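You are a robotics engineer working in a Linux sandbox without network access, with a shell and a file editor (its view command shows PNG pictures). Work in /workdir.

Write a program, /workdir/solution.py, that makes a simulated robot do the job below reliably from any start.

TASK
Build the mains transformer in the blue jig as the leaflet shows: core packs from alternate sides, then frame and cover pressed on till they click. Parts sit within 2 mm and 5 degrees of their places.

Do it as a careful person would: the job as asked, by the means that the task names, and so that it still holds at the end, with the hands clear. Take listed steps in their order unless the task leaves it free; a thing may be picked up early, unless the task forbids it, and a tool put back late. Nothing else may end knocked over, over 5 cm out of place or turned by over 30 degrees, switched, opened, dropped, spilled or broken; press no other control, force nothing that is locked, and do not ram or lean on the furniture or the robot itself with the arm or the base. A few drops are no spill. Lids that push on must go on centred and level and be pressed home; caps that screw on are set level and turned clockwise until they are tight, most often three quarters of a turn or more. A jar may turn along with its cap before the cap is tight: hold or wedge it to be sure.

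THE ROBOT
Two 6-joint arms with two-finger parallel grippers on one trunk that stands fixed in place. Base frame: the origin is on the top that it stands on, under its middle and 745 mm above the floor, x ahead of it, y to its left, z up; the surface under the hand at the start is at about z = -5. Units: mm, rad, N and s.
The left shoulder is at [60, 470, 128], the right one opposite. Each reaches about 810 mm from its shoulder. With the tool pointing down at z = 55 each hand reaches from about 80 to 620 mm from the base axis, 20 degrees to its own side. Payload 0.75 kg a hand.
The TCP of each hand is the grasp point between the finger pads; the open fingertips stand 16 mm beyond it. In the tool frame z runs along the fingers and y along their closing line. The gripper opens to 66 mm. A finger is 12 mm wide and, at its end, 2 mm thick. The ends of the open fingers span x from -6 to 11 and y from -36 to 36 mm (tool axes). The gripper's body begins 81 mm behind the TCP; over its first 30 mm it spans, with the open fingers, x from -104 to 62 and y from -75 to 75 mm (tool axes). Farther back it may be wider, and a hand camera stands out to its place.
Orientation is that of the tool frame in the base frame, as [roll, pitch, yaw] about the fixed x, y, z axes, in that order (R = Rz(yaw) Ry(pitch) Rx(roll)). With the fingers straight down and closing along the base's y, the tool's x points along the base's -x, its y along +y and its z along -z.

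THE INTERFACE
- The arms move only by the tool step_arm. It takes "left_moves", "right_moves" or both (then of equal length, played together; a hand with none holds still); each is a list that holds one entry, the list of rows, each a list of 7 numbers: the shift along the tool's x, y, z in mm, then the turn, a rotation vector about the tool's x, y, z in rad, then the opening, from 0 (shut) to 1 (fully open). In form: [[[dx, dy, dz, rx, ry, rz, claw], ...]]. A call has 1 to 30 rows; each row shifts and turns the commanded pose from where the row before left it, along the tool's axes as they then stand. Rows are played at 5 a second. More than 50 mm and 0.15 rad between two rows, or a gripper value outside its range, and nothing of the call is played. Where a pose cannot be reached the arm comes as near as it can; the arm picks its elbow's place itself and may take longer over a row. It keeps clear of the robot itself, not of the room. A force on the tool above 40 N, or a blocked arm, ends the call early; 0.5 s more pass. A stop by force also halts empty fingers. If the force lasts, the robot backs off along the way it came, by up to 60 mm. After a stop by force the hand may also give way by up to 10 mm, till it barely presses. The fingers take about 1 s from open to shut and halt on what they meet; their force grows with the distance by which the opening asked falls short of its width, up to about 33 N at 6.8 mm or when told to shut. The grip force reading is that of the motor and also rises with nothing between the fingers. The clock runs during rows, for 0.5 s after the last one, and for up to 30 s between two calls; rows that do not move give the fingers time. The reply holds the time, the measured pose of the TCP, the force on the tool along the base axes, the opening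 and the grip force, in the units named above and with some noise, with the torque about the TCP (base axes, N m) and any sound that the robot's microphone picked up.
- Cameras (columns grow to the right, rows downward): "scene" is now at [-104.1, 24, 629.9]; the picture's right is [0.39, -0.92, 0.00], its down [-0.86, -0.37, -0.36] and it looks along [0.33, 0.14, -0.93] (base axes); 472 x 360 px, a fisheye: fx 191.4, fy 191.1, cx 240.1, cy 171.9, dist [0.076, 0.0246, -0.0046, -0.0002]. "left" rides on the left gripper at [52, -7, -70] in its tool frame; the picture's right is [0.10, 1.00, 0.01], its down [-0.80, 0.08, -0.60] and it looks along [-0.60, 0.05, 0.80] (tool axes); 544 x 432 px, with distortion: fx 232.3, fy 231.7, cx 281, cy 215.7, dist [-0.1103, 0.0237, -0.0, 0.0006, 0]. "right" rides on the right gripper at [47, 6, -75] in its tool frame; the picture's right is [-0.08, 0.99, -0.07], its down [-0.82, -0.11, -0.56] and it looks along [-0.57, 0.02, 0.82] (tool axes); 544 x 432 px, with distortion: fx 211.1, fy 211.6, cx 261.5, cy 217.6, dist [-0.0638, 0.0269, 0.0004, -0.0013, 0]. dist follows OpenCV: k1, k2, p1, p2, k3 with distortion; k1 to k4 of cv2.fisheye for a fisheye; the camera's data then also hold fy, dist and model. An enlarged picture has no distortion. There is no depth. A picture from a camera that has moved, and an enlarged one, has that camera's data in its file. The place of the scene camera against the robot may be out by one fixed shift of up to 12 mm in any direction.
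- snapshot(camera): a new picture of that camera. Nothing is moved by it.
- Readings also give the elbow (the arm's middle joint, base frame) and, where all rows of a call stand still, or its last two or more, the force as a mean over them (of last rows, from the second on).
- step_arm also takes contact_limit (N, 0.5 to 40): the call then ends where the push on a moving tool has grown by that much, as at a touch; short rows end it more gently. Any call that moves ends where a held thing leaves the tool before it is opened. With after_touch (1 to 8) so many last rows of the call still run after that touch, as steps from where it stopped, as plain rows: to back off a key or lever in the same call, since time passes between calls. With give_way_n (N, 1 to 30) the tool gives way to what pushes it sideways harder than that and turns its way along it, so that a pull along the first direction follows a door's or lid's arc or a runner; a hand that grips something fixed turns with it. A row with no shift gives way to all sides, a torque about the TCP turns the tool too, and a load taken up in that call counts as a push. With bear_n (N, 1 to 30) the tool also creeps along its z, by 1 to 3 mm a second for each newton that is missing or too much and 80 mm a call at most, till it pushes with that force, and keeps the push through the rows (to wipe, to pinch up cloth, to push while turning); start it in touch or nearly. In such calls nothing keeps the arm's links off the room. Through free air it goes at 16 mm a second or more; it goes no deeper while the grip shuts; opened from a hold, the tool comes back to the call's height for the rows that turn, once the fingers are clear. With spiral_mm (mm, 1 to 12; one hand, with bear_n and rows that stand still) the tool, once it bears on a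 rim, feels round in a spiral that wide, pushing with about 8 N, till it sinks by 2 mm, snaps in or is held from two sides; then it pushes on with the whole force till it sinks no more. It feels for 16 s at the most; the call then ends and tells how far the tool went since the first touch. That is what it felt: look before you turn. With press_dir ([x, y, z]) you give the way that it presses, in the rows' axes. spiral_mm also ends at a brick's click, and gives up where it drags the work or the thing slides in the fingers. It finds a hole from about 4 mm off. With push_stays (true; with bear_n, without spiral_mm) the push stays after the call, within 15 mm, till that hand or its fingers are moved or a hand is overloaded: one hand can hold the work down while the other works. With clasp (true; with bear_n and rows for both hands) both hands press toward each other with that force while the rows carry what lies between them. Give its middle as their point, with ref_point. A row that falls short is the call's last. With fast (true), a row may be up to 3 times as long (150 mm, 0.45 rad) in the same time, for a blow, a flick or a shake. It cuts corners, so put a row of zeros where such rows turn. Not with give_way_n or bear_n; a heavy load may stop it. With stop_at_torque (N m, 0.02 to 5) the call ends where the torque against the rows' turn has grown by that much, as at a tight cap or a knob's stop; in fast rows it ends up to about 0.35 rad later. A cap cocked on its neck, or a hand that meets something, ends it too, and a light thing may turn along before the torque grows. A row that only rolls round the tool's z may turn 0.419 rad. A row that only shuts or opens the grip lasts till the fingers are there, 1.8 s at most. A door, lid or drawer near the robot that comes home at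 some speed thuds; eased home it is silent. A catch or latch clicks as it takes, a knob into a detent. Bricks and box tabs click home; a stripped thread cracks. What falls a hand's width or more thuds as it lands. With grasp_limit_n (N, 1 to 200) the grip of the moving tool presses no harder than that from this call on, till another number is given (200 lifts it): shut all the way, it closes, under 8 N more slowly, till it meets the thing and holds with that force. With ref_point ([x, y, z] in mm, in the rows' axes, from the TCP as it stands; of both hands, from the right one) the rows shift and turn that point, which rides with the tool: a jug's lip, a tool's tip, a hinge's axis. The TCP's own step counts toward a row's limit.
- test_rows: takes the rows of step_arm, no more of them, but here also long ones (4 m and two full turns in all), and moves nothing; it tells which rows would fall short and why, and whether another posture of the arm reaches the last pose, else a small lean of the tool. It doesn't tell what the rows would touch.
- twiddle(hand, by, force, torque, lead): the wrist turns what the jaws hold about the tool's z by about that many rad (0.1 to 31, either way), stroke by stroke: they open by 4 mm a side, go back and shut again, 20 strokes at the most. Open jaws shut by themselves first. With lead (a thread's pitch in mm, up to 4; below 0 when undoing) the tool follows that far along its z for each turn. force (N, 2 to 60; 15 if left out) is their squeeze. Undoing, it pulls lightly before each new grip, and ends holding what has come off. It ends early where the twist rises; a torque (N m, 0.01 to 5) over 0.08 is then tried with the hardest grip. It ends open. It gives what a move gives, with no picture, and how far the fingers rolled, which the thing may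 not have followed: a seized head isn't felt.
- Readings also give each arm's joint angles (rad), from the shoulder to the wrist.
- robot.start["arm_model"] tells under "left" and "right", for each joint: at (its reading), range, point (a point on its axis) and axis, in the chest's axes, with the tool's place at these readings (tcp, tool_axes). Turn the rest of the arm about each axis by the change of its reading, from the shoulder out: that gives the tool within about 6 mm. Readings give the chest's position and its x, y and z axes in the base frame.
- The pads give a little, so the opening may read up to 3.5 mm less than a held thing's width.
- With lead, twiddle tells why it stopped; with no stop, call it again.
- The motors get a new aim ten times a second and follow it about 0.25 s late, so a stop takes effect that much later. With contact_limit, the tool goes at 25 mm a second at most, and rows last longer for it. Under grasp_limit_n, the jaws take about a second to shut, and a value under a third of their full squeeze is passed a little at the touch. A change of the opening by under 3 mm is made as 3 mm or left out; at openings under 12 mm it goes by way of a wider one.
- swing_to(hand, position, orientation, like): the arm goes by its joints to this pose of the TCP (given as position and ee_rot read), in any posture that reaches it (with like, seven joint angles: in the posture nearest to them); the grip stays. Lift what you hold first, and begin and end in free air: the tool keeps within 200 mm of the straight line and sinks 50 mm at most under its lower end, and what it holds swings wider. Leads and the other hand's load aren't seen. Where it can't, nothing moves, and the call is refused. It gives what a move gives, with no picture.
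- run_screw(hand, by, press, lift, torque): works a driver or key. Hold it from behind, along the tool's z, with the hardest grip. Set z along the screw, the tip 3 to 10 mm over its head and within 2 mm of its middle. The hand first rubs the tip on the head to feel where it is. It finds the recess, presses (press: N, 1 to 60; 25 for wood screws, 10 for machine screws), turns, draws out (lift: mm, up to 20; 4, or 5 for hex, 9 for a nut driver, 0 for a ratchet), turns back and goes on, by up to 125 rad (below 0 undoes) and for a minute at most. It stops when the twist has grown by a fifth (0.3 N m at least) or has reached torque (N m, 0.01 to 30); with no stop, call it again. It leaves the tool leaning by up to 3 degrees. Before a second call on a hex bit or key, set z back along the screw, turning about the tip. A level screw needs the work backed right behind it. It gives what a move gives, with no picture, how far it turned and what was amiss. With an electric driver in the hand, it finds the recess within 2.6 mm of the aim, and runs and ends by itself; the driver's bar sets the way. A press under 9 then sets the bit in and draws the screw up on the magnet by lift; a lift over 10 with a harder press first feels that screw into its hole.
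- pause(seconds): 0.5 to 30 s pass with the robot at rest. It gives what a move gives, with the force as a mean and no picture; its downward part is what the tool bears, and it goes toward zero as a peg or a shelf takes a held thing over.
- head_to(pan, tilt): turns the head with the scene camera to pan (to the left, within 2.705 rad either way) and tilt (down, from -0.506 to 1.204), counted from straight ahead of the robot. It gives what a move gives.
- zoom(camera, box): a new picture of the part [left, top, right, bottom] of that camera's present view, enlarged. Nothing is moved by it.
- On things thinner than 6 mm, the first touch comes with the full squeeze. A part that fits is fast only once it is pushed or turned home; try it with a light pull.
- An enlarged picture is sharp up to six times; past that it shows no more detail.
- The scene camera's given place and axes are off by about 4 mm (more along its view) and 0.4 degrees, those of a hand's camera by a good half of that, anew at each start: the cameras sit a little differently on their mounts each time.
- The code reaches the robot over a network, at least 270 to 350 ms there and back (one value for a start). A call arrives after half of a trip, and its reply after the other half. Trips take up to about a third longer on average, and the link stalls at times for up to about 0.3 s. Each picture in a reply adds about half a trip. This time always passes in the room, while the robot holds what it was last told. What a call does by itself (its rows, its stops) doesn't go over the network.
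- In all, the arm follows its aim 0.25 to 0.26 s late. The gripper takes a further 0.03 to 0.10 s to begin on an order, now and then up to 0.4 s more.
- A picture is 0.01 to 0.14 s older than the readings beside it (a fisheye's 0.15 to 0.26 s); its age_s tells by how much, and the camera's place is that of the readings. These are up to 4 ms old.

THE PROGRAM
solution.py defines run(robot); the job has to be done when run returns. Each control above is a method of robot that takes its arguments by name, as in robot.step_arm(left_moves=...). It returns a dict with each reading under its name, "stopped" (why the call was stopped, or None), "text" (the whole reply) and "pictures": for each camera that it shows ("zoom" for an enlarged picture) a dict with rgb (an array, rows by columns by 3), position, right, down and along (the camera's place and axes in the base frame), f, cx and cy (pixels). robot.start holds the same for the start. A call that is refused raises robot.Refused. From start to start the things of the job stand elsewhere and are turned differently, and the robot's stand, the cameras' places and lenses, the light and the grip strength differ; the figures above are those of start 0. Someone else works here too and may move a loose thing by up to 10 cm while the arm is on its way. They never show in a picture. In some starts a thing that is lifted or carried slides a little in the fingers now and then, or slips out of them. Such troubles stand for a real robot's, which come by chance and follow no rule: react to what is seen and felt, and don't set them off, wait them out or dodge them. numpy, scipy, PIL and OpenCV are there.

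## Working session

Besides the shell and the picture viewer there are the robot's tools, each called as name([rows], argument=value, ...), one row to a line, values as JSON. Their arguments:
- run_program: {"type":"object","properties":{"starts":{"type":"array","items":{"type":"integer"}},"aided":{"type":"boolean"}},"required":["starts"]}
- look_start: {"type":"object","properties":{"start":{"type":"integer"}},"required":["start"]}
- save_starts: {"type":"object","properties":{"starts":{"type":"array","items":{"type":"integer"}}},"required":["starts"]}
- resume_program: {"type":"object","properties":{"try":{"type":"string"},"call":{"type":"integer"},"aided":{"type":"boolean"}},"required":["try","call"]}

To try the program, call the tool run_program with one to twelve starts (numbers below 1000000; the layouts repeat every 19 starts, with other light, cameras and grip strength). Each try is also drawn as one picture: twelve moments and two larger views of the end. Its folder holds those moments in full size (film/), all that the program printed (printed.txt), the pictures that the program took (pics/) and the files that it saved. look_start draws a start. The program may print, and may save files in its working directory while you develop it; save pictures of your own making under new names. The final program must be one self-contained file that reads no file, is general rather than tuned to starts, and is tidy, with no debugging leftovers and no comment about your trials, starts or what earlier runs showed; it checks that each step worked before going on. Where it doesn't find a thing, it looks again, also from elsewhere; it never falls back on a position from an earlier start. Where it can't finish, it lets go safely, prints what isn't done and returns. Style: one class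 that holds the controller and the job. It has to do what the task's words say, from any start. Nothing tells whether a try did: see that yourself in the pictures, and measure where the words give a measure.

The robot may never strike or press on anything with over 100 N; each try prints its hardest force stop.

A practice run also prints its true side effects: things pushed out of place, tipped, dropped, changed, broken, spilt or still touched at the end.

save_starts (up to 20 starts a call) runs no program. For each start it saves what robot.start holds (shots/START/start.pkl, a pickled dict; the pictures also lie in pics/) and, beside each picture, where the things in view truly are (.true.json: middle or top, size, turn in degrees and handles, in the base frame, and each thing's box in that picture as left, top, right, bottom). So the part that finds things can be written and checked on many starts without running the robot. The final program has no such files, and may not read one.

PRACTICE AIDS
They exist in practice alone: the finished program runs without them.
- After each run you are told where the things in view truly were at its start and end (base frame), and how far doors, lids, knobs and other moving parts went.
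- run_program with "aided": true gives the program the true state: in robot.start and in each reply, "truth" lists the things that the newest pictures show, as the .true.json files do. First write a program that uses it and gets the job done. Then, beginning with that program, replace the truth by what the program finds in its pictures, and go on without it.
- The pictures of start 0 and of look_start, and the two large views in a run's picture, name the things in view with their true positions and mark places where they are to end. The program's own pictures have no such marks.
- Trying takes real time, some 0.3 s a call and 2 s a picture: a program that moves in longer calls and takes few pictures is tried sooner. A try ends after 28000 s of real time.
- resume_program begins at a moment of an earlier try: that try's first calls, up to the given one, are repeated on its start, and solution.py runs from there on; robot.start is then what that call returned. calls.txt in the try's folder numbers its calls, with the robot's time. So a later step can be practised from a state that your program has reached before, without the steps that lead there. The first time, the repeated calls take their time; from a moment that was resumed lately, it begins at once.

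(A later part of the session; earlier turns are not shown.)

```bash
cd /workdir && cat src/g_look.py
```

```text
    # ---- looking with a hand camera

    def zoom(self, camera, lens, points):
        """An enlarged picture that covers points given in the camera's frame."""
        uv, size = project(lens, points), np.array(lens["rgb"].shape[1::-1])
        low, high = np.clip(uv.min(0), 0, size - 60), np.clip(uv.max(0), 60, size)
        centre, half = (low + high) / 2, np.maximum((high - low) / 2, 30)
        box = np.r_[np.maximum(centre - half, 0), np.minimum(centre + half, size)]
        return self.robot.zoom(camera=camera, box=box.astype(int).tolist())["pictures"]["zoom"]

    def camera(self):
        return self.tool() @ self.arm.mount_fix @ self.arm.mount

    def hand_view(self, points, margin):
        local = apply(inv(self.camera()), points)[:, None] + block(both(margin), both(margin), [0])
        picture = self.zoom(self.arm.hand, self.arm.lens, local.reshape(-1, 3))
        return make_view(picture, self.tool() @ self.arm.mount_fix @ inv(self.read())
                         @ camera_pose(picture))

    def in_hand(self):
        return moved(self.held, self.tool())

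    def in_the_way(self, body):
        """What may hide parts of a body from the hand camera."""
        near = [b for b in self.things() + ([self.in_hand()] if self.held else [])
                if norm(middle(b) - middle(body)) < 170
                and (b.shape is not body.shape or norm(middle(b) - middle(body)) > 5)]
        return [Body(fingers_shape(self.opening()), self.tool()), *near]

    def calibrate_camera(self):
        """Finds how the camera truly sits against the fingers."""
        view = self.hand_view([self.tool()[:3, 3]], 55)
        fingers = Body(fingers_shape(self.opening()), self.tool())
        guesses = [moved(fingers, frame(at=view.pose[:3, 2] * d)) for d in range(-8, 9, 2)]
        best = max((fit(view, guess, (), spread(3, 3, 0.004, 0.004), fingers.pose, 1.0)
                    for guess in sweep(view, guesses, (), 9, 3, 0.5, 1.0)),
                   key=lambda found: found.support)
        DBG.view('fingers', view, [best.body], (), best.support, gap(fingers.pose, best.body.pose))  # dbg
        if best.support > 0.5:
            self.arm.mount_fix = inv(best.body.pose) @ fingers.pose @ self.arm.mount_fix
        return best.support > 0.5

    def sensitivity(self, body, slots):
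        """How the seen pose of a body departs from the believed one with each unknown."""
        q, tool, at = self.joints(), self.tool(), body.pose[:3, 3]
        joints = jacobian(self.arm.shoulder, q + self.arm.errors[:6], at) @ self.sag(q)
        axes = np.kron(np.eye(2), tool[:3, :3])
        axes[:3, 3:] = np.cross(tool[:3, :3].T, at - tool[:3, 3]).T
        rates = np.zeros((6, len(self.doubt)))
        rates[:, self.arm.slots] = -np.c_[joints, axes, axes]
        rates[:3, SCALE_SLOT] = self.camera()[:3, 3] - at
        rates[(0, 1, 2, 5), slots] = 1
        return rates

    def forget(self, slots, doubt, keep=0.0):
        """Lets what is known of some unknowns fade towards a given doubt."""
        self.doubt[slots] *= keep
        self.doubt[:, slots] *= keep
        self.doubt[slots, slots] += (1 - keep ** 2) * np.square(doubt)

    def learn(self, body, slots, found):
        """Updates the arms' errors, the scale, the jig and a level body from a sight of it."""
        errors, scale, jig = [arm.errors for arm in self.arms], self.scale, self.jig
        seen, information = inv(self.camera()) @ found.body.pose, found.information[:6, :6]
        noise = spread(0.1, 0.1, 0.002, 0.002)[:6, :6]
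        weight = np.linalg.solve(9 * np.eye(6) + information @ noise, information)
        change, now = np.zeros(len(self.doubt)), body

        def corrected(old, by):
            return Body(old.shape, nudged(old.pose, np.insert(by, 3, (0, 0))), self.scale)

        for _ in range(3):
            rates = self.sensitivity(now, slots)
            gain = self.doubt @ rates.T @ np.linalg.solve(
                np.eye(6) + weight @ rates @ self.doubt @ rates.T, weight)
            sighted = self.camera() @ frame(seen[:3, :3], seen[:3, 3] * self.scale / scale)
            change = gain @ (gap(now.pose, sighted) + rates @ change)
            for arm, before in zip(self.arms, errors):
                arm.errors = before + change[arm.slots]
            self.scale = scale * np.exp(change[SCALE_SLOT])
            self.jig, now = corrected(jig, change[JIG_SLOTS]), corrected(body, change[slots])
        self.doubt -= gain @ rates @ self.doubt
        self.doubt = (self.doubt + self.doubt.T) / 2
        return now

    def match(self, view, body, others, doubt, axis=(0, 0, 1)):
        """The best fit of a body that may be off by a doubt, turned mainly about one axis."""
        sight = middle(body) - view.pose[:3, 3]
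        far, size = norm(sight), norm(body.shape.high - body.shape.low) / 2
        reach = 3 * np.sqrt(np.linalg.eigvalsh(doubt[:3, :3])[-1])
        cell = float(np.clip(reach / 12, 0.5, size / 30))

        def steps(limit, step):
            count = min(int(limit / step), 7)
            return np.arange(-count, count + 1) * max(step, limit / 7)

        turns = steps(3 * np.sqrt(axis @ doubt[3:6, 3:6] @ axis), 2 * cell / size)
        depths = steps(2.5 * np.sqrt(sight @ doubt[:3, :3] @ sight) / far ** 2, 2.5 * cell / size)
        guesses = [moved(body, frame(at=middle(body) + sight * d) @ turn(*np.multiply(axis, a))
                         @ frame(at=-middle(body))) for a in turns for d in depths]
        starts = [body] + (sweep(view, guesses, others, reach, 3, cell, 2 * cell) if reach > 2 else [])
        fits = [fit(view, start, others, doubt, body.pose, 2 * cell) for start in starts]
        fits = [f._replace(support=likeness(view, f.body, others, self.arm.white)) for f in fits]

        def merit(found):
            off = gap(body.pose, found.body.pose)
            return found.support - 0.005 * off @ np.linalg.solve(doubt[:6, :6], off)

        best = max(fits, key=merit)
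        DBG.view('match ' + body.shape.name, view, [best.body], others, best.support, gap(body.pose, best.body.pose), prior=body, doubt=doubt, white=self.arm.white)  # dbg
        return best

    def locate(self, body, slots, also=()):
        """Looks at a body that stands level and learns from it; None if it isn't there."""
        travelled = norm(gap(self.arm.looked_from, self.read()) * [1, 1, 1, 150, 150, 150])
        keep = np.exp(-(travelled + 3) / 150)
        self.forget(self.arm.slots[16:], ARM_DOUBT[16:], keep)
        self.arm.errors[16:] *= keep
        self.arm.looked_from = self.read()
        body = body._replace(scale=self.scale)
        rates, doubt = self.sensitivity(body, slots), spread(0.5, 0.5, 0.004, 0.006)
        doubt[:6, :6] += 1.5 * rates @ self.doubt @ rates.T
        margin = 6 + 2.5 * np.sqrt(np.diag(doubt)[:2].max())
        self.view = self.hand_view(np.concatenate([corners(b) for b in (body, *also)]), margin)
        found = self.match(self.view, body, self.in_the_way(body), doubt)
        return self.learn(body, slots, found) if found.support > 0.45 else None

    def viewpoints(self, point, heights):
        """Tool poses from which the hand camera sees a point between the fingers."""
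        eye = (self.arm.mount_fix @ self.arm.mount)[:3, 3]
        for height, pitch, yaw in itertools.product(heights, (0, -0.3, 0.3), range(0, 360, 30)):
            pose = turn(z=yaw * DEG) @ DOWN @ turn(y=pitch)
            sight = pose[:3, :3] @ ((20, 0, TIP[2]) - eye)
            pose = frame(at=point - apply(pose, eye)) @ pose
            yield frame(at=sight * (self.table() + height - pose[2, 3]) / sight[2]) @ pose

    def calibrate_arm(self):
        """Looks at the jig from several sides, which shows the errors of the arm's joints."""
        visited = []
        for heights, margin in (((190, 260), 45), ((130, 190), 25), ((120, 230), 20),
                                ((120,), 20)):
            poses = [self.joints_for(pose) for pose in self.viewpoints(self.jig.pose[:3, 3], heights)
                     if self.can_be_at(pose, margin)]
            if not poses:
                continue
            q = max(poses, key=lambda q: min(
                (norm((q - v) * (2, 2, 2, 1, 2, 0.6)) for v in visited),
                default=-norm(q - self.joints())))
            visited.append(q)
            self.travel(q)
            if self.arm.white is None:
                self.calibrate_camera()
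                rgb = self.robot.snapshot(camera=self.arm.hand)["pictures"][self.arm.hand]["rgb"]
                self.arm.white = table_colour(rgb[:len(rgb) // 2])
            self.locate(self.jig, JIG_SLOTS)
            DBG.say('cal', self.arm.hand, self.arm.errors[:10] * 1e3, self.scale, self.jig.pose[:3, 3], yaw_of(self.jig.pose) / DEG)  # dbg

    # ---- looking with the scene camera

    def overview(self, pan):
        self.note(self.robot.head_to(pan=float(pan), tilt=1.15))
        self.scene = self.robot.snapshot(camera="scene")["pictures"]["scene"]
        return self.scene

    def scene_view(self, point, half):
        """An enlarged view of the table about a point, past the camera's pole."""
        pan = np.clip(np.round(np.arctan2(point[1], point[0] + 30) / 0.75), -3, 3) * 0.75
        if abs(pan - self.reading["head pan, tilt"][0]) > 0.1:
            self.overview(pan)
        around = point + block((-half, 0, half), (-half, 0, half), [0])
        picture = self.zoom("scene", self.scene,
                            apply(inv(self.scene_fix @ camera_pose(self.scene)), around))
        return make_view(picture, self.scene_fix @ camera_pose(picture))

    def find_jig(self):
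        for pan in (0.0, 1.5, -1.5):
            picture = self.overview(pan)
            _, tone = table_plan(picture, np.arange(-100, 400, 10), np.arange(-300, 300, 10), 0)
            for slab in blue_slabs(picture, np.median(tone, (0, 1)), 5):
                view = self.scene_view(slab[:3, 3], 140)
                guesses = [Body(JIG, shift(z=20) @ slab @ turn(z=a * DEG), scale)
                           for a in range(-8, 9, 2) for scale in np.arange(0.88, 1.13, 0.03)]
                for guess in sweep(view, guesses, [POLE], 30, 3, 2):
                    found = fit(view, grounded(view, guess, -5), [POLE],
                                spread(20, 0.5, 0.003, 0.1, 0.05), reach=4)
                    DBG.view('scene jig', view, [found.body], [POLE], found.support)  # dbg
                    if found.support > 0.65:
                        pose = found.body.pose
                        self.jig = placed(found.body, flat(*pose[:3, 3], yaw_of(pose)))
                        self.scale = found.body.scale
                        return
        raise RuntimeError("the jig was not found")

    def find_leaflet(self):
        """Finds the leaflet, and lets the jig's x run from its reader's left to right."""
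        found = []
        for pan in (2.25, 0.0, -2.25):
            found.append(match_leaflet(self.overview(pan), self.table(), self.jig.pose[:3, 3]))
            if found[-1][0] > 0.7:
                break
        score, leaflet = max(found, key=lambda item: item[0])
        DBG.say('leaflet', score, leaflet.pose[:3, 3], yaw_of(leaflet.pose) / DEG)  # dbg
        if score < 0.5:
            raise RuntimeError("the leaflet was not found")
        self.fixtures.append(leaflet)
        if leaflet.pose[:3, 0] @ self.jig.pose[:3, 0] < 0:
            self.jig = placed(self.jig, self.jig.pose @ turn(z=np.pi))

    def scan(self, centre, shapes, lying):
        """Rates where parts might lie in one tile of the table; notes its empty spots."""
        view, found = self.scene_view(centre, 180), []
        white = table_colour(view.picture["rgb"])
        for spot in centre + block(*[np.arange(-105, 106, 70)] * 2, [0]):
            points, others = spot + block(*[np.arange(-36, 37, 2)] * 2, [15]), []
            for body in (self.jig, *self.assembly(), *self.fixtures):
                hidden = hides(body, view.pose[:3, 3], points, 8)
                points, others = points[~hidden], others + [body] * bool(hidden.any())
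            uv = pixels(view, points)
            uv = (uv[inside(view, uv)] / 2).astype(int)
            if len(uv) < 100:
                continue
            hue = hues(colours(view, points), white)
            if (edge_maps(view, 2)[:, uv[:, 1], uv[:, 0]].max(0) > 0.5).sum() < 25:
                if not others and hue["grey"].mean() > 0.97:
                    self.free_spots.append(spot)
                continue
            for shape in shapes:
                if hue[shape.hue].sum() < 15:
                    continue
                height = REST * (shape.name.endswith("pack") and hue["orange"].sum() > 15)
                for rest in resting_poses(shape, self.scale)[:None if lying else 1]:
                    guess = Body(shape, frame(at=spot) @ shift(z=height) @ rest, self.scale)
                    for score, body in search(view, guess, 42, others, white):
                        around = middle(body) + block(*[np.arange(-30, 31, 3)] * 2, [-5])
                        on_rest = height and hues(colours(view, around), white)["orange"].sum() > 20
                        if score > 0.4 and not any(hides(b, view.pose[:3, 3], [middle(body)], 3)[0]
                                                   for b in self.fixtures if b.shape is not STAND):
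                            found.append((score + 0.3 * bool(on_rest) - 0.15 * (shape is I_PACK), body))
        DBG.view('scan', view, [b for s, b in found if s > .6], (), 0)  # dbg
        return found

    def survey(self, lying=False):
        """Looks the table over for the parts that are still needed and not yet known."""
        self.park()
        missing = [step.shape for step in STEPS[len(self.built):]]
        for part in self.loose:
            del missing[[s.name for s in missing].index(part.shape.name)]
        shapes, found = {shape.name: shape for shape in missing}.values(), []
        self.free_spots = []
        tiles = block((-170, 110, 390), (-420, -140, 140, 420), [self.table()])
        for centre in sorted(tiles, key=lambda c: np.arctan2(c[1], c[0] + 30)):
            found += self.scan(centre, shapes, lying)
        wanted = [shape.name for shape in missing]
        for _, body in sorted(found, key=lambda item: (item[1].shape is I_PACK, -item[0])):
            if body.shape.name in wanted and not any(overlap(body, b, -5) for b in self.loose):
                wanted.remove(body.shape.name)
                self.loose.append(levelled(body))
                DBG.say('found', body.shape.name, _, body.pose[:3, 3], yaw_of(body.pose) / DEG)  # dbg
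```

```bash
cd /workdir && cat src/h_job.py; cat dev/dbg.py; cat make.py ed.py
```

```text
    # ---- choosing a grasp

    def grips(self, shape):
        """Costs and tool poses, in the part's frame, of the ways to hold an upright part."""
        closing, spots = GRIPS[shape.name]
        for (yaw, dear), (x, z, off), pitch in itertools.product(closing, spots, PITCHES):
            raised = 3 * abs(pitch) * shape.name.endswith("pack")
            yield dear + off + 3 * pitch ** 2 + abs(pitch), (
                flat(x * self.scale, 0, z * self.scale + raised, yaw * DEG) @ DOWN @ turn(y=pitch)
                @ frame(at=-TIP))

    def width(self, shape, grip):
        return np.abs(grip[:3, 1]).round() @ WIDTHS[shape.name] * self.scale

    def finger_room(self, tool, width, bodies):
        """The room that the fingers have about a thing of this width."""
        outer = min(FULL_OPENING, width + 12) / 2
        points = np.concatenate([
            block(np.linspace(-2 - 0.35 * up, 9 + 0.2 * up, 3),
                  np.outer(both(1), (width / 2 + 1, outer + 2 + 0.4 * up)).ravel(), [TIP[2] - up])
            for up in (0, 5, 15, 30, 50)])
        return min(clearance(body, apply(tool, points)).min() for body in bodies)

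    def site(self, step):
        """A part's place on the jig; the later parts follow the coil as it sits."""
        place = frame(step.pose[:3, :3], step.pose[:3, 3] * self.scale)
        if step.shape is COIL:
            return place
        coil = self.built[0].pose
        return flat(*coil[:2, 3], 0, yaw_of(coil)) @ place

    def can_put(self, step, grip):
        place = self.jig.pose @ self.site(step)
        entry = place @ frame(at=np.multiply(ENTRY[step.shape.name], self.scale))
        return all(self.can_be_at(pose @ grip) for pose in (place, entry, shift(z=20) @ entry))

    def pick_cost(self, part, grip, others):
        pick = part.pose @ grip
        if not (self.can_be_at(pick) and self.can_be_at(shift(z=HOVER) @ pick)):
            return np.inf
        room = self.finger_room(pick, self.width(part.shape, grip), others)
        q = self.joints_for(pick)
        return (0.4 * max(0, 5 - room) + 3 * (room < 0) + 2 * max(0, abs(q[5]) - 2.6)
                + max(0, 1.0 - q[2]) + 0.04 * max(0, 20 - self.room([q], tips=False)))

    def plans(self, step, parts):
        """The ways to take one of these loose parts straight to its place."""
        working, plans = self.arm, []
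        for self.arm in self.arms:
            for cost, grip in self.grips(step.shape):
                if not self.can_put(step, grip):
                    continue
                q = self.joints_for(self.jig.pose @ self.site(step) @ grip)
                cost += max(0, 1.1 - q[2]) + 2 * max(0, abs(q[5]) - 2.6) + 0.2 * (
                    self.arm is not working)
                for index, part in parts:
                    others = [self.jig, POLE, *self.loose[:index], *self.loose[index + 1:]]
                    for twin in [part] + [spun(part, np.pi)] * (part.shape is not E_PACK):
                        plans.append(Plan(cost + self.pick_cost(twin, grip, others), self.arm,
                                          index, twin, grip, None))
        self.arm = working
        return sorted((plan for plan in plans if plan.cost < np.inf), key=lambda plan: plan.cost)

    # ---- taking a part

    def inspect(self, index):
        """Measures a loose part and its neighbours from above; False if it isn't there."""
        self.forget(PART_SLOTS, (7, 7, 2.5, 0.04))
        near = [k for k, b in enumerate(self.loose)
                if k != index and overlap(b, self.loose[index], 25)]
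        part = self.locate(self.loose[index], PART_SLOTS, [self.loose[k] for k in near])
        if part is None:
            return False
        self.loose[index] = part
        for k in near:
            other = self.loose[k]._replace(scale=self.scale)
            found = self.match(self.view, other, self.in_the_way(other), spread(7, 2.5, 0.005, 0.04))
            if found.support > 0.5:
                self.loose[k] = levelled(found.body)
        return True

    def grasp(self, plan):
        """Takes a part that has just been measured from above, and lifts it."""
        part, grip = plan.part, plan.grip
        width = self.width(part.shape, grip)
        clear = corners(part)[:, 2].max() + 6 - apply(part.pose @ grip, TIP)[2]
        self.set_claw(width + 20)
        self.glide(shift(z=clear + 3) @ part.pose @ grip, 6.0)
        part = self.locate(part, PART_SLOTS)
        if part is None:
            raise RuntimeError(f"the {plan.part.shape.name} has moved")
        self.loose[plan.index] = part
        self.set_claw(width + 12)
        self.settle(shift(z=clear) @ part.pose @ grip, 1.2)
        self.glide(part.pose @ grip, 2.0)
        for _ in range(5):
            if (np.abs(self.miss(part.pose @ grip)) < (0.9, 1.2, 0.7)).all():
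                break
            self.shake_to(self.joints_for(part.pose @ grip), 1.1, 8)
        DBG.say('grasp miss', self.miss(part.pose @ grip))  # dbg
        relative = inv(self.tool()) @ part.pose
        self.set_claw(0)
        DBG.say('closed', self.opening(), width, self.reading[self.arm.hand + '_grip_force'], self.miss(part.pose @ grip))  # dbg
        if abs(self.opening() + 1 - width) > 4:
            raise RuntimeError(f"the fingers did not close on the {part.shape.name}")
        del self.loose[plan.index]
        self.held = placed(part, nudged(inv(grip), gap(inv(grip), relative) * (1, 0, 1, 0, 1, 0)))
        self.rise(18)
        self.check_held()

    def check_held(self, view=None):
        """Measures how the part sits in the fingers."""
        self.held = self.held._replace(scale=self.scale)
        part, tool = self.in_hand(), self.tool()
        if self.opening() < self.width(part.shape, inv(self.held.pose)) - 5:
            raise RuntimeError(f"the {part.shape.name} slipped out of the fingers")
        axes = np.eye(7)
        axes[:6, :6] = np.kron(np.eye(2), tool[:3, :3])
        doubt = axes @ np.diag(np.square([1.5, 0.5, 1.5, 0.01, 0.03, 0.01, 1e-5])) @ axes.T
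        found = self.match(view or self.hand_view(corners(part), 10), part, self.in_the_way(part),
                           doubt, tool[:3, 1])
        if found.support < 0.4:
            raise RuntimeError(f"the {part.shape.name} was not seen in the fingers")
        self.held = moved(found.body, inv(tool))

    def fetch(self, step):
        for _ in range(4):
            plans = self.plans(step, [item for item in enumerate(self.loose)
                                      if item[1].shape is step.shape])
            if not plans:
                raise RuntimeError(f"no hand can take the {step.shape.name}")
            plan = plans[0]
            DBG.say('plan', plan.cost, plan.arm.hand, plan.part.pose[:3, 3], plan.grip[:3, 0], len(plans))  # dbg
            self.use(plan.arm)
            self.set_claw(FULL_OPENING)
            self.travel(shift(z=HOVER) @ plan.part.pose @ plan.grip)
            if not self.inspect(plan.index):
                del self.loose[plan.index]
                self.survey()
                continue
            plans = self.plans(step, [(plan.index, self.loose[plan.index])])
            for plan in plans:
                if (plan.arm is self.arm and plan.cost < plans[0].cost + 0.2
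                        and norm(gap(self.tool(), plan.part.pose @ plan.grip)[3:]) < 0.5):
                    return self.grasp(plan)
        raise RuntimeError(f"the {step.shape.name} could not be taken")

    # ---- putting a part in its place

    def aim(self, place):
        """The tool pose that brings the held part to a place on the jig."""
        return self.jig.pose @ place @ inv(self.held.pose)

    def off(self, place):
        """How far the held part is from a place on the jig, along the place's axes."""
        return gap(frame(), inv(self.jig.pose @ place) @ self.in_hand().pose)

    def watch(self):
        """Measures the jig and the held part from where the hand is."""
        if self.locate(self.jig, JIG_SLOTS) is None:
            raise RuntimeError("the jig was not seen")
        if self.held:
            self.check_held()

    def measure(self, k, view=None, doubt=spread(1.0, 0.5, 0.01, 0.03)):
        """Measures where a part sits on the jig; gives how far that is from its place."""
        part = self.assembly()[k]
        found = self.match(view or self.hand_view(corners(part), 10), part, self.in_the_way(part),
                           doubt)
        if found.support < 0.4:
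            return np.full(6, np.inf)
        self.built[k] = moved(found.body, inv(self.jig.pose))
        place = frame(STEPS[k].pose[:3, :3], STEPS[k].pose[:3, 3] * self.scale)
        return gap(frame(), inv(place) @ self.built[k].pose)

    def push(self, goal, force, shake=0.8, count=8):
        """Holds the tool towards a pose while it presses down with a force (N)."""
        q = self.joints_for(goal)
        lean = jacobian(self.arm.shoulder, q, apply(goal, TIP))[2] * -force / STIFFNESS
        self.play([q + lean + STICTION * shake * (1 - k / count) * (-1) ** k
                   for k in range(count + 1)])

    def let_go(self):
        part = moved(self.in_hand(), inv(self.jig.pose))
        self.set_claw(self.opening() + 14)
        self.held = None
        self.built.append(part)
        self.rise(22)

    def put(self, step):
        place = self.site(step)
        entry = place @ frame(at=np.multiply(ENTRY[step.shape.name], self.scale))
        self.travel(self.aim(entry @ shift(-10 * (step.shape is E_PACK), 0, 14)))
        self.watch()
        self.settle(self.aim(entry), 1.0, 2)
        self.watch()
        for _ in range(6):
            DBG.say('entry', self.off(entry) * DBG.U)  # dbg
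            if (np.abs(self.off(entry)[:3]) < (0.5 + (step.shape is E_PACK), 0.5, 1.0)).all():
                break
            self.shake_to(self.joints_for(self.aim(entry)))
        if step.shape is E_PACK:
            for x in (-24, -12, 0):
                self.glide(self.aim(place @ shift(x, 0, 0.6)), 1.5)
                DBG.say('slide', self.off(place) * DBG.U, self.reading[self.arm.hand + '_force'])  # dbg
        else:
            self.glide(self.aim(place), 1.5)
        DBG.say('down', self.off(place) * DBG.U, self.reading[self.arm.hand + '_force'])  # dbg
        for force in (1.5,) + (5, 10, 18, 27, 10, 1) * (step.shape.name in ("frame", "cover")):
            self.push(self.aim(place), force)
            DBG.say('pushed', force, self.off(place) * DBG.U, self.reading[self.arm.hand + '_force'])  # dbg
        self.watch()
        DBG.say('seen', self.off(place) * DBG.U)  # dbg
        self.let_go()
        self.watch()
        DBG.say('RESULT', len(self.built) - 1, step.shape.name, self.measure(len(self.built) - 1) * DBG.U)  # dbg
        DBG.truth('', self.jig.pose[:3, 3])  # dbg

    def prepare(self):
        for self.arm in self.arms:
            q = self.joints()
            self.play(self.along([q, np.r_[q[0], PARKED[1:5], q[5]], PARKED], 27))
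        self.find_jig()
        self.find_leaflet()
        rough = self.jig.pose[:3, 3]
        for arm in self.arms:
            self.use(arm)
            self.calibrate_arm()
        self.scene_fix = shift(*(self.jig.pose[:2, 3] - rough[:2]))
        self.fixtures[-1] = moved(self.fixtures[-1], frame(at=self.jig.pose[:3, 3] - rough))
        self.survey()

    def build(self):
        if DBG.restore(self): self.prepare = lambda: None  # dbg
        self.prepare()
        for step in STEPS[len(self.built):]:
            DBG.checkpoint(self, step.shape.name)  # dbg
            self.fetch(step)
            DBG.checkpoint(self, 'held')  # dbg
            self.put(step)
        self.park()


def run(robot):
    robot = DBG.wrap(robot, globals())  # dbg
    TransformerBuilder(robot).build()
"""debug hooks; lines that use them end with '# dbg' and are stripped from the final program"""
import numpy as np, cv2, pickle, os, time
np.set_printoptions(precision=2,suppress=True,linewidth=200)
U=np.array([1,1,1,57.3,57.3,57.3]); G={}; N=dict(call=0,view=0,t0=time.time()); TRUTH=[]
def fmt(a):
    if isinstance(a,(float,np.floating)): return f'{a:.3f}'
    return str(a)
def say(*a):
    with open('log.txt','a') as f: f.write(f'[{N["call"]}] '+' '.join(fmt(x) for x in a)+'\n')
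class Wrap:
    def __init__(s,r): s._r=r; s.start=r.start; s.Refused=r.Refused
    def __getattr__(s,k):
        f=getattr(s._r,k)
        def g(**kw):
            N['call']+=1; r=f(**kw)
            ex=[l for l in r['text'].split('\n') if not l.startswith(('time','left_','right_','chest','head','left joints','right joints','stops so far'))]
            if ex and k not in('zoom','snapshot'): say('TXT',k,ex)
            if r.get('truth'): TRUTH[:]=r['truth'] if not isinstance(r['truth'],dict) else r['truth']['things']
            return r
        return g
def wrap(robot,g): G.update(g); return Wrap(robot)
def pack(b): return (b.shape.name if b.shape.name!='fingers' else ('fingers',2*(b.shape.high[1]-1.4-.405*70)),b.pose,b.scale)
def view(tag,v,bodies,others,score,off=None,prior=None,doubt=None,white=None):
    N['view']+=1; os.makedirs('v',exist_ok=True)
    say('V%d'%N['view'],tag,score,'' if off is None else off*[1,1,1,57.3,57.3,57.3])
    pic=dict(v.picture); pic['rgb']=cv2.imencode('.jpg',pic['rgb'],[cv2.IMWRITE_JPEG_QUALITY,96,cv2.IMWRITE_JPEG_SAMPLING_FACTOR,cv2.IMWRITE_JPEG_SAMPLING_FACTOR_444])[1]
    pickle.dump(dict(tag=tag,pic=pic,pose=v.pose,bodies=[pack(b) for b in bodies],others=[pack(b) for b in others],score=score,prior=prior and pack(prior),doubt=doubt,white=white,truth=list(TRUTH),call=N['call']),open('v/%d.pkl'%N['view'],'wb'))
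def move(b,tag,q,q0):
    e=G['gap'](b.true_links(q)[6],b.tool())
    with open('moves.txt','a') as f: f.write(f'{N["call"]} {tag} {b.arm.hand} {int(bool(b.held))} '+' '.join(f'{x:.4f}' for x in np.r_[q,q0,b.joints(),b.arm.bias,e,b.reading[b.arm.hand+'_force']])+'\n')
def truth(name,near):
    T=[t for t in TRUTH if name in t['name'] and np.linalg.norm(np.array(t['centre'][:2])-near[:2])<60]
    say('TRUE',' | '.join(f"{t['name'][:2]} {t['centre'][0]:.0f},{t['centre'][1]:.0f},{t['centre'][2]:.0f} y{t['yaw']:.0f} t{t['tilt']}" for t in T))
def _enc(x):
    if isinstance(x,G['Body']): return ('BODY',)+pack(x)
    if isinstance(x,list): return [_enc(y) for y in x]
    return x
def _dec(x):
    if isinstance(x,tuple) and len(x)==4 and isinstance(x[0],str) and x[0]=='BODY':
        S={s.name:s for s in [G[k] for k in 'JIG COIL E_PACK I_PACK FRAME COVER LEAFLET STAND'.split()]+[G['POLE'].shape]}
        return G['Body'](S[x[1]],x[2],x[3])
    if isinstance(x,list): return [_dec(y) for y in x]
    return x
def checkpoint(b,tag=''):
    d={k:_enc(v) for k,v in b.__dict__.items() if k not in('robot','view')}
    d['reading']={k:v for k,v in d['reading'].items() if k!='pictures'}
    os.makedirs('ck',exist_ok=True); pickle.dump(d,open('ck/%d.pkl'%N['call'],'wb')); say('CHECKPOINT',tag,'robot time',b.reading['time'],'real',time.time()-N['t0'])
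def restore(b):
    if b.robot.start['time']<1: return False
    p=open('/workdir/resume.txt').read().strip()
    b.__dict__.update({k:_dec(v) if k!='arms' else v for k,v in pickle.load(open(p,'rb')).items()}); N['call']=int(os.path.basename(p)[:-4]); return True
import glob,sys,re
parts=[open(f).read().strip('\n') for f in sorted(glob.glob('/workdir/src/[a-z]_*.py'))]
s=''
for p in parts: s+=('' if not s else '\n\n' if p.startswith(' ') else '\n\n\n')+p
s+='\n'
if 'final' in sys.argv: s=''.join(l for l in s.splitlines(True) if not l.rstrip().endswith('# dbg'))
else: s=s.replace('import itertools\n','import itertools\nimport sys; sys.path.insert(0, "/workdir/dev"); import dbg as DBG\n',1)
compile(s,'solution.py','exec'); open('/workdir/solution.py','w').write(s); print(len(s.splitlines()),'lines')
import glob
def rep(a,b,count=1):
    hits=[f for f in glob.glob('/workdir/src/*.py') if a in open(f).read()]
    assert len(hits)==1,(len(hits),a)
    s=open(hits[0]).read(); assert count==0 or s.count(a)==count,(s.count(a),a)
    open(hits[0],'w').write(s.replace(a,b))
def redef(name,text):
    """replace a whole def (function or method) by name"""
    import re
    hits=[(f,m) for f in glob.glob('/workdir/src/*.py') for m in re.finditer(r'^( {0,4})def %s\('%name,open(f).read(),re.M)]
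    assert len(hits)==1,(len(hits),name)
    f,m=hits[0]; s=open(f).read(); n=len(m[1])
    e=re.search(r'\n\n+ {0,%d}\S'%n,s[m.end():]); end=m.end()+e.start() if e else len(s.rstrip('\n'))
    t=text.strip('\n')
    open(f,'w').write(s[:m.start()]+t+s[end:] if t else s[:m.start()].rstrip('\n')+s[end:])
```

```bash
cd /workdir && ls; ls runs | tail -20; ls runs/021_start3 runs/021_start3/film; grep -v "^\[[0-9]*\] V" runs/021_start3/log.txt | cut -c1-260 | tail -150
```

```text
dev
ed.py
exp.py
make.py
mont.py
old
pics
runs
shots
show.py
solution.py
src
start0
016_start7
016_start8
016_start9
017_start11
017_start12
017_start13
017_start14
017_start15
017_start16
017_start17
017_start18
017_start19
018_start0
019_start0
019_start13
019_start6
020_start0
021_start3
021_start5
022_start3
runs/021_start3:
calls.txt
ck
film
film.png
log.txt
moves.txt
pics
printed.txt
solution.py
v

runs/021_start3/film:
00_0s.png
01_47s.png
02_94s.png
03_121s.png
04_163s.png
05_268s.png
06_370s.png
07_541s.png
08_635s.png
09_786s.png
10_926s.png
11_1090s.png
[113] grasp miss [ 0.4  -0.64 -0.49]
[114] closed 55.400 56.224 30.100 [ 0.08  0.52 -0.3 ]
[116] CHECKPOINT held robot time 260.000 real 176.897
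[125] entry [ 0.97 -0.85 -1.41 -0.14 -0.08  0.19]
[126] entry [ 0.91 -0.91 -0.3  -0.13 -0.14 -0.09]
[127] entry [-0.73 -0.27  1.39 -0.04 -0.14  0.15]
[128] entry [-2.13 -0.24  1.36 -0.15  0.15  0.03]
[129] entry [ 0.36  1.58 -2.19  0.1  -0.25 -0.27]
[130] entry [ 0.14  0.22 -2.11 -0.01 -0.02 -0.22]
[132] slide [-24.35  -0.09   0.19   0.12  -0.02  -0.01] [1.1, -6.7, -0.5]
[133] slide [-12.12  -0.61   0.4    0.18  -0.01  -0.16] [1.1, -4.5, -2.6]
[134] slide [-0.74 -0.65  0.61 -0.14 -0.06  0.1 ] [2.0, -9.9, -2.1]
[134] down [-0.74 -0.65  0.61 -0.14 -0.06  0.1 ] [2.0, -9.9, -2.1]
[135] pushed 1.500 [-0.67 -0.33  0.41 -0.01 -0.06  0.1 ] [0.0, -1.5, 0.5]
[137] seen [-0.62 -0.5   0.29 -0.18 -0.04  0.1 ]
[141] RESULT 1 E pack [-0.17 -0.48  0.22 -0.    0.05  0.03]
[141] TRUE ma 186,25,45 y60 t0 | e- 183,20,29 y60 t0
[141] CHECKPOINT I pack robot time 315.100 real 218.853
[141] plan 0.598 right [  33.92 -212.2     6.98] [-1.  0. -0.] 64
[157] grasp miss [ 0.24 -0.84 -0.44]
[158] closed 55.200 56.233 29.700 [-0.35  0.07 -0.32]
[160] CHECKPOINT held robot time 362.800 real 242.460
[169] entry [-0.03 -0.7  -1.13 -0.19 -0.15  0.49]
[170] entry [ 0.03 -1.1  -0.74 -0.07 -0.18  0.21]
[171] entry [ 0.61 -1.19 -4.83 -0.17 -0.11  0.11]
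[172] entry [ 1.77 -0.21 -2.35  0.21 -0.54  0.15]
[173] entry [-0.18 -1.22 -1.33 -0.17 -0.13 -0.08]
[174] entry [-0.3  -0.64  1.52 -0.05  0.1   0.03]
[176] down [-0.95 -0.18  2.02  0.11  0.39 -0.04] [-0.3, 1.4, -0.9]
[177] pushed 1.500 [-0.14 -0.36 -0.93 -0.01  0.17  0.01] [0.9, 8.1, 6.2]
[179] seen [-0.06 -0.09 -0.61 -0.05 -0.24 -0.1 ]
[183] RESULT 2 I pack [-1.17 -0.12 -0.05 -0.29  0.02 -0.13]
[183] TRUE ma 185,24,45 y59 t0 | st 195,42,29 y-120 t0 | e- 183,19,29 y59 t0
[183] CHECKPOINT E pack robot time 413.700 real 280.405
[183] plan 0.200 left [376.91 205.23   5.95] [-1.  0. -0.] 66
[201] grasp miss [0.82 0.36 0.48]
[202] closed 55.400 56.214 30.000 [0.74 0.42 0.48]
[204] CHECKPOINT held robot time 468.400 real 308.903
[213] entry [-1.49 -0.09 -1.01  0.22  0.62  0.37]
[214] entry [-0.93  0.05 -1.27  0.02  0.21 -0.1 ]
[215] entry [-0.94 -0.15 -1.29 -0.09  0.1   0.19]
[216] entry [-0.65 -0.34 -0.56 -0.1   0.33 -0.32]
[217] slide [-23.84   0.84   1.29  -0.07  -0.07  -0.03] [-0.8, 3.4, -2.0]
[218] slide [-12.88   0.67   1.89  -0.02  -0.18  -0.  ] [-1.1, 3.1, -2.1]
[219] slide [ 0.14  0.94  2.1   0.04 -0.17  0.03] [-2.0, 1.7, -3.1]
[219] down [ 0.14  0.94  2.1   0.04 -0.17  0.03] [-2.0, 1.7, -3.1]
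[220] pushed 1.500 [0.06 1.18 0.24 0.04 0.06 0.08] [-0.9, 2.3, 1.7]
[222] seen [-0.79  1.25  0.56 -0.12  3.1  -0.01]
[226] RESULT 3 E pack [-0.49  1.33  0.16  0.44  0.77  0.12]
[226] TRUE ma 185,23,45 y59 t0 | st 195,42,29 y-120 t0 | e- 183,19,29 y59 t0 | e- 188,28,37 y-121 t0
[226] CHECKPOINT I pack robot time 513.500 real 344.479
[226] plan 0.200 right [  89.45 -283.17    7.01] [-1.  0. -0.] 60
[243] grasp miss [ 0.56 -0.63  0.57]
[244] closed 55.200 56.187 30.300 [ 0.82 -0.88  0.57]
[246] CHECKPOINT held robot time 562.300 real 368.814
[254] entry [-6.03  0.78 -5.81 -0.09  1.22  0.25]
[255] entry [-0.38  1.66 -2.3   0.27  0.11  0.24]
[256] entry [ 1.13  0.55 -0.38 -0.08 -0.1   0.24]
[257] entry [-1.76 -0.32 -2.93 -0.18  0.43  0.01]
[258] entry [ 0.09  0.68 -1.36 -0.08  0.08  0.13]
[259] entry [ 0.63  0.44 -0.45  0.03  0.02 -0.04]
[261] down [-0.15 -1.06  5.36  0.   -0.29  0.06] [-1.7, -5.7, -1.2]
[262] pushed 1.500 [-0.42 -0.93  0.12  0.02  0.11  0.05] [-0.4, -0.2, 0.3]
[264] seen [-0.46 -0.88  0.3   0.07  0.03  0.02]
[268] RESULT 4 I pack [-0.22 -0.93  0.07  0.08  0.38  0.22]
[268] TRUE ma 186,25,45 y59 t0 | st 195,42,29 y-120 t0 | st 176,7,37 y-120 t0 | e- 183,19,29 y59 t0 | e- 189,29,37 y-120 t0
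[268] CHECKPOINT E pack robot time 607.300 real 402.671
[268] plan 1.021 left [436.91 273.89   7.18] [-0.98  0.    0.2 ] 36
[285] grasp miss [-0.13 -0.07  0.23]
[286] closed 55.400 56.187 29.500 [-0.19 -0.17  0.21]
[288] CHECKPOINT held robot time 654.400 real 427.621
[297] entry [ 2.   -0.47  0.77 -0.53  0.05 -0.05]
[298] entry [ 2.07 -0.94 -0.61 -0.26 -0.3   0.19]
[299] entry [ 1.8  -1.08 -1.   -0.04 -0.48  0.03]
[300] entry [-0.03 -1.59 -0.92 -0.2  -0.07 -0.06]
[301] entry [ 0.15 -1.45 -1.32 -0.03 -0.07  0.14]
[302] entry [ 0.43 -0.35 -2.12 -0.03 -0.07  0.24]
[304] slide [-24.88  -0.8    0.39  -0.05  -0.24  -0.04] [1.9, -6.0, -0.6]
[305] slide [-14.14  -0.88   0.48  -0.    -0.11  -0.19] [2.5, -7.9, -1.3]
[306] slide [-2.78 -0.21  1.68  0.05 -0.1  -0.21] [2.2, -4.4, -0.7]
[306] down [-2.78 -0.21  1.68  0.05 -0.1  -0.21] [2.2, -4.4, -0.7]
[307] pushed 1.500 [-2.01  0.75  0.28  0.13 -0.15 -0.46] [0.5, -0.9, 0.7]
[309] seen [-2.77  0.49  0.56 -0.12  0.63 -0.35]
[313] RESULT 5 E pack [-2.15  0.54  0.26 -0.05  0.55 -0.26]
[313] TRUE ma 185,25,45 y59 t0 | st 195,42,29 y-120 t0 | e- 181,19,45 y59 t0 | st 176,7,37 y-121 t0 | e- 183,19,29 y59 t0 | e- 188,29,37 y-120 t0
[313] CHECKPOINT I pack robot time 710.400 real 472.615
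[313] plan 0.599 right [  77.27 -174.65    7.03] [-1.  0. -0.] 28
[330] grasp miss [-0.21 -0.15 -0.68]
[331] closed 55.200 56.188 29.400 [-0.42 -0.38 -0.68]
[333] CHECKPOINT held robot time 760.800 real 499.091
[342] entry [ 0.07 -1.46 -2.37 -0.01  0.22  0.28]
[343] entry [ 0.15 -1.19  2.27 -0.14  0.06  0.33]
[344] entry [-0.37 -0.69  2.48 -0.14  0.05  0.05]
[345] entry [-1.15 -0.5  -0.44 -0.01  0.03 -0.2 ]
[346] entry [ 0.6  -0.36 -3.21  0.02 -0.3   0.14]
[347] entry [-0.09 -0.64 -1.41 -0.03 -0.19 -0.02]
[349] down [-0.03 -0.43  0.2   0.01  0.04 -0.09] [0.9, 5.5, -0.3]
[350] pushed 1.500 [ 0.66  0.   -0.46  0.09 -0.36 -0.06] [0.3, 1.9, 1.3]
[352] seen [ 0.61  0.05 -0.26  0.1  -0.72  0.05]
[356] RESULT 6 I pack [-0.25  0.   -0.01 -0.06  0.   -0.29]
[356] TRUE ma 185,24,45 y59 t0 | st 195,42,29 y-120 t0 | e- 181,18,45 y59 t0 | st 176,7,37 y-121 t0 | e- 183,19,29 y59 t0 | st 195,41,45 y-121 t0 | e- 188,29,37 y-120 t0
[356] CHECKPOINT E pack robot time 811.500 real 540.781
[356] plan 1.473 left [499.57 220.44   6.07] [-0.93  0.    0.37] 15
[371] grasp miss [-0.07  1.13 -0.22]
[372] closed 55.400 56.185 30.000 [ 0.64  1.12 -0.28]
[374] CHECKPOINT held robot time 857.500 real 565.227
[383] entry [-1.15  1.45  0.11  0.44  0.73  0.11]
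[384] entry [ 0.62  0.58 -1.6   0.37  0.33 -0.11]
[385] entry [-0.21  0.48 -2.26  0.05  0.16  0.29]
[386] entry [ 0.11  1.43 -0.17  0.14  0.11 -0.14]
[387] entry [-0.29 -0.37 -0.48 -0.01  0.11  0.14]
[388] slide [-26.51  -0.08   3.52   0.17   0.05   0.22] [-1.4, 7.0, -2.2]
[389] slide [-14.84   0.19   1.87   0.16   0.22   0.16] [-2.0, 10.9, -5.3]
[390] slide [-3.13  0.98  2.    0.09  0.33  0.25] [-1.1, 4.3, -4.0]
[390] down [-3.13  0.98  2.    0.09  0.33  0.25] [-1.1, 4.3, -4.0]
[391] pushed 1.500 [-1.91  0.1   0.34 -0.14  0.1   0.21] [-0.5, 5.0, 1.6]
[393] seen [-2.    0.14  0.03 -0.36 -1.25  0.34]
[397] RESULT 7 E pack [-2.5   0.52  0.16 -0.35 -1.08  0.34]
[397] TRUE ma 185,24,45 y60 t0 | e- 189,30,54 y-120 t0 | st 195,42,29 y-120 t0 | e- 181,18,45 y59 t0 | st 176,7,37 y-120 t0 | e- 183,19,29 y60 t0 | st 194,40,45 y-120 t0 | e- 188,28,37 y-120 t0
[397] CHECKPOINT I pack robot time 912.000 real 619.911
[397] plan 0.200 right [ 133.33 -238.93    6.98] [-1.  0. -0.] 20
[410] grasp miss [-0.43 -0.53 -0.61]
[411] closed 55.200 56.189 30.200 [-0.26 -0.51 -0.64]
[413] CHECKPOINT held robot time 950.200 real 640.296
[421] entry [-1.38  0.36 -2.88 -0.24  0.58  0.06]
[422] entry [ 0.59  1.57 -0.51  0.08  0.05  0.06]
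[423] entry [-0.67  0.77 -2.59 -0.02  0.34  0.11]
[424] entry [ 0.23 -0.37 -1.42 -0.14  0.23 -0.06]
[425] entry [ 0.55  0.35 -0.15  0.06 -0.18 -0.07]
[426] entry [ 0.86  0.15  1.03 -0.05 -0.18  0.05]
[428] down [ 0.13 -1.41  3.76 -0.18 -0.18 -0.03] [-0.4, 0.2, -0.1]
[429] pushed 1.500 [-1.56 -1.54 -0.53 -0.15  0.45 -0.03] [-0.5, -2.3, -0.3]
[431] seen [-1.39 -1.57 -0.23 -0.01  0.25 -0.13]
[435] RESULT 8 I pack [-1.25 -1.67 -0.16  0.07  0.59 -0.04]
[435] TRUE ma 185,24,45 y60 t0 | e- 189,30,54 y-120 t0 | st 195,42,29 y-120 t0 | e- 181,18,45 y59 t0 | st 176,7,37 y-120 t0 | e- 183,19,29 y60 t0 | st 194,41,45 y-120 t0 | e- 188,28,37 y-120 t0 | st 176,6,54 y59 t0
[435] CHECKPOINT frame robot time 994.700 real 676.093
[435] plan 0.240 left [316.68 303.56  -6.2 ] [-0. -1. -0.] 20
[453] grasp miss [-0.29 -1.07 -0.2 ]
[454] closed 54.300 52.022 29.700 [-0.46 -0.95 -0.2 ]
[456] CHECKPOINT held robot time 1043.800 real 702.736
[464] entry [ 1.36 -0.98 -1.26 -0.34 -0.42  0.14]
[465] entry [ 0.18 -0.09 -1.19 -0.1  -0.13  0.03]
[466] entry [ 0.73  0.72 -0.66  0.07 -0.31 -0.07]
[467] entry [-0.21 -1.03 -1.01 -0.21 -0.02 -0.03]
[468] entry [ 0.4   0.68 -0.57  0.31 -0.14 -0.07]
[469] entry [ 0.3  -0.12 -0.58  0.08 -0.14 -0.13]
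[470] down [-5.24 -6.32 24.09 -1.96  1.74  0.09] [-2.6, 5.7, 14.9]
[471] pushed 1.500 [-5.19 -6.89 19.82 -2.07  1.58  0.07] [-0.4, 0.5, 19.2]
[472] pushed 5 [-5.33 -6.65 16.16 -1.66  1.35 -0.04] [-1.5, 4.1, 24.9]
[473] TXT step_arm ['stopped in row 3 (left hand): the force on the tool passed its limit at 41 N (the readings are from after the stop); the commanded pose is now the measured one']
```

View /workdir/start0/pics/000_scene.png

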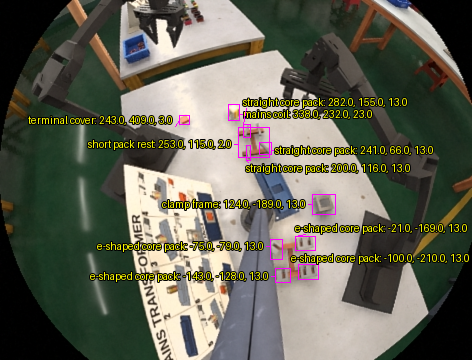

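```bash
cd /workdir && ls pics dev; cat show.py dev/lib.py exp.py dev/mv.py; cat dev/x1.py; tail -25 runs/021_start3/log.txt | cut -c1-200
```

```text
dev:
M0.pkl
M19.pkl
W.pkl
__pycache__
ba.py
base.py
cal1.py
cal2.py
cal3.py
cal4.py
dbg.py
dims.py
fing.py
ident.py
jig.py
lib.py
mv.py
o1.txt
o2.txt
rob.py
shapes_param.py
sv.py
sv0.py
sv1.py
sv2.py
t.py
x1.py

pics:
m.png
"""show.py run start width views...  (n or a-b; suffix r = raw)"""
import sys; sys.path.insert(0,'/workdir/dev')
from lib import *
run,s,w=sys.argv[1],sys.argv[2],int(sys.argv[3]); ims=[]
for a in sys.argv[4:]:
    if ':' in a: s,a=a.split(':')
    raw=a.endswith('r'); a=a.rstrip('r')
    for n in range(int(a.split('-')[0]),int(a.split('-')[-1])+1):
        d=load(run,s,n); im=draw(d.view,[] if raw else d.bodies,d.others,k=min(w/d.view.size[0],.85*w/d.view.size[1]))
        cv2.putText(im,f'{s}:{n} {d.tag} {d.score:.2f}',(3,12),0,.42,(255,0,255),1); ims.append(im)
save(tile(ims,max(1,1500//w)))
import glob,pickle,json,time,sys,os
exec(compile(''.join(l for f in sorted(glob.glob('/workdir/src/[a-z]_*.py')) for l in open(f) if not l.rstrip().endswith('# dbg')),'src','exec'))
from base import save,tile,start,truth,AB,loadpic
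from base import pose as rpose
np.set_printoptions(precision=2,suppress=True,linewidth=170)
SH={s.name:s for s in (JIG,COIL,E_PACK,I_PACK,FRAME,COVER,LEAFLET,STAND,POLE.shape)}
def draw(view,bodies,others=(),k=1.0,stretch=True,col=(0,255,0),im=None):
    if im is None:
        im=view.picture['rgb'].astype(float)
        if stretch:
            lo,hi=np.percentile(im,[0.5,99.5]); im=(im-lo)/(hi-lo+1e-9)*255
        im=cv2.resize(np.clip(im,0,255).astype(np.uint8),None,fx=k,fy=k,interpolation=cv2.INTER_CUBIC if k>1 else cv2.INTER_AREA)
    for b in bodies:
        P,T=outline(view,b,others)
        for u in (pixels(view,P)+.5)*k-.5: cv2.circle(im,(int(u[0]*16),int(u[1]*16)),9,col,-1,cv2.LINE_AA,4)
    return im
def unpack(p): return Body(SH[p[0]] if isinstance(p[0],str) else fingers_shape(p[0][1]),p[1],p[2])
def rundir(run,s): return glob.glob(f'/workdir/runs/{int(run):03d}_*start{s}')[0]
def load(run,s,n):
    d=SimpleNamespace(**pickle.load(open(f'{rundir(run,s)}/v/{n}.pkl','rb'))); d.pic['rgb']=cv2.imdecode(d.pic['rgb'],1)
    d.view=make_view(d.pic,d.pose); d.bodies=[unpack(b) for b in d.bodies]; d.others=[unpack(b) for b in d.others]; d.prior=d.prior and unpack(d.prior); return d
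"""exp.py file : solution.py = sources + experiment"""
import sys,subprocess
subprocess.run(['python','/workdir/make.py'])
open('/workdir/solution.py','a').write('\n\n'+open(sys.argv[1]).read())
import sys,glob,numpy as np
np.set_printoptions(precision=1,suppress=True,linewidth=170)
for f in sorted(glob.glob(f'/workdir/runs/{int(sys.argv[1]):03d}_*/moves.txt')):
    L=[l.split() for l in open(f)]
    for h in('left','right'):
      for tag in sorted({l[1] for l in L}):
        A=np.array([l[4:] for l in L if l[1]==tag and l[2]==h],float)
        if len(A)<5: continue
        q,q0,r,b,e=[A[:,6*k:6*k+6] for k in range(5)]; d=(r-q)*1e3; mad=lambda x:1.48*np.median(np.abs(x-np.median(x,0)),0)
        print(f.split('/')[-2],h[0],tag,len(A),'err',mad(d),'r-cmd',np.median(d-b*1e3,0),mad(d-b*1e3),'xyz',mad(e[:,:3]),'lag',np.median(d*np.sign(q-q0),0) if tag!='shake' else '')
def run(robot):
    import pickle
    robot=DBG.wrap(robot,globals()); b=TransformerBuilder(robot); out=[]; rng=np.random.default_rng(0)
    for b.arm in b.arms:
        q = b.joints(); b.play(b.along([q, np.r_[q[0], PARKED[1:5], q[5]], PARKED], 27))
    q0=inverse(b.arm.shoulder,flat(190,-40,110,1.0)@DOWN); b.play(b.along([PARKED,q0],27))
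    S=STICTION
    P=dict(cur=[S*1.4*(1-.75*k/10)*(-1)**k for k in range(10)],
           s20=[S*2*(1-k/20)*(-1)**k for k in range(20)],
           slow=[S*1.8*(1-(k//2)/12)*(-1)**(k//2) for k in range(24)],
           side=[-S*3*(1-k/8) for k in range(8)],
           jump=[-S*3]*3,
           roll=[S*2*(1-k/12)*(-1)**k+np.eye(6)[5]*.02*(-1)**k for k in range(12)])
    for name,p in P.items():
        for k in range(16):
            q=q0+(k>=5)*rng.normal(size=6)*.003
            b.play([q+d for d in p]+[q]); out.append((name,k,q,inverse(b.arm.shoulder,b.arm.command),b.joints(),dict(b.reading,pictures=0)))
        for nm,O in(('same',out[-16:-11]),('rand',out[-11:])):
            d=np.array([o[4]-o[3] for o in O]); print(name,nm,(d.mean(0)*1e3).round(),(d.std(0)*1e3).round(1),(d@jacobian(b.arm.shoulder,q0)[:3].T).std(0))
    pickle.dump(out,open('out.pkl','wb'))
[435] V124 match I pack 0.973 [-0.19 -0.26  0.07 -0.25  0.24  0.08]
[435] RESULT 8 I pack [-1.25 -1.67 -0.16  0.07  0.59 -0.04]
[435] TRUE ma 185,24,45 y60 t0 | e- 189,30,54 y-120 t0 | st 195,42,29 y-120 t0 | e- 181,18,45 y59 t0 | st 176,7,37 y-120 t0 | e- 183,19,29 y60 t0 | st 194,41,45 y-120 t0 | e- 188,28,37 y-120 t0 | st 1
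[435] CHECKPOINT frame robot time 994.700 real 676.093
[435] plan 0.240 left [316.68 303.56  -6.2 ] [-0. -1. -0.] 20
[440] V125 match frame 0.965 [-0.73 -0.63 -2.61  0.06 -0.02  0.24]
[443] V126 match frame 0.663 [-0.02 -0.19  0.69  0.14  0.18  0.09]
[453] grasp miss [-0.29 -1.07 -0.2 ]
[454] closed 54.300 52.022 29.700 [-0.46 -0.95 -0.2 ]
[456] V127 match frame 0.512 [-0.42 -0.28  0.57 -0.74 -0.24 -0.17]
[456] CHECKPOINT held robot time 1043.800 real 702.736
[458] V128 match jig 0.908 [ 0.11  0.12 -0.29  0.07  0.25  0.03]
[459] V129 match frame 0.811 [ 0.45  0.02  0.25 -0.09 -0.4   0.11]
[463] V130 match jig 0.912 [ 0.18  0.17 -0.03  0.14  0.26  0.01]
[464] V131 match frame 0.706 [0.11 0.05 0.12 0.04 0.07 0.03]
[464] entry [ 1.36 -0.98 -1.26 -0.34 -0.42  0.14]
[465] entry [ 0.18 -0.09 -1.19 -0.1  -0.13  0.03]
[466] entry [ 0.73  0.72 -0.66  0.07 -0.31 -0.07]
[467] entry [-0.21 -1.03 -1.01 -0.21 -0.02 -0.03]
[468] entry [ 0.4   0.68 -0.57  0.31 -0.14 -0.07]
[469] entry [ 0.3  -0.12 -0.58  0.08 -0.14 -0.13]
[470] down [-5.24 -6.32 24.09 -1.96  1.74  0.09] [-2.6, 5.7, 14.9]
[471] pushed 1.500 [-5.19 -6.89 19.82 -2.07  1.58  0.07] [-0.4, 0.5, 19.2]
[472] pushed 5 [-5.33 -6.65 16.16 -1.66  1.35 -0.04] [-1.5, 4.1, 24.9]
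[473] TXT step_arm ['stopped in row 3 (left hand): the force on the tool passed its limit at 41 N (the readings are from after the stop); the commanded pose is now the measured one']
```

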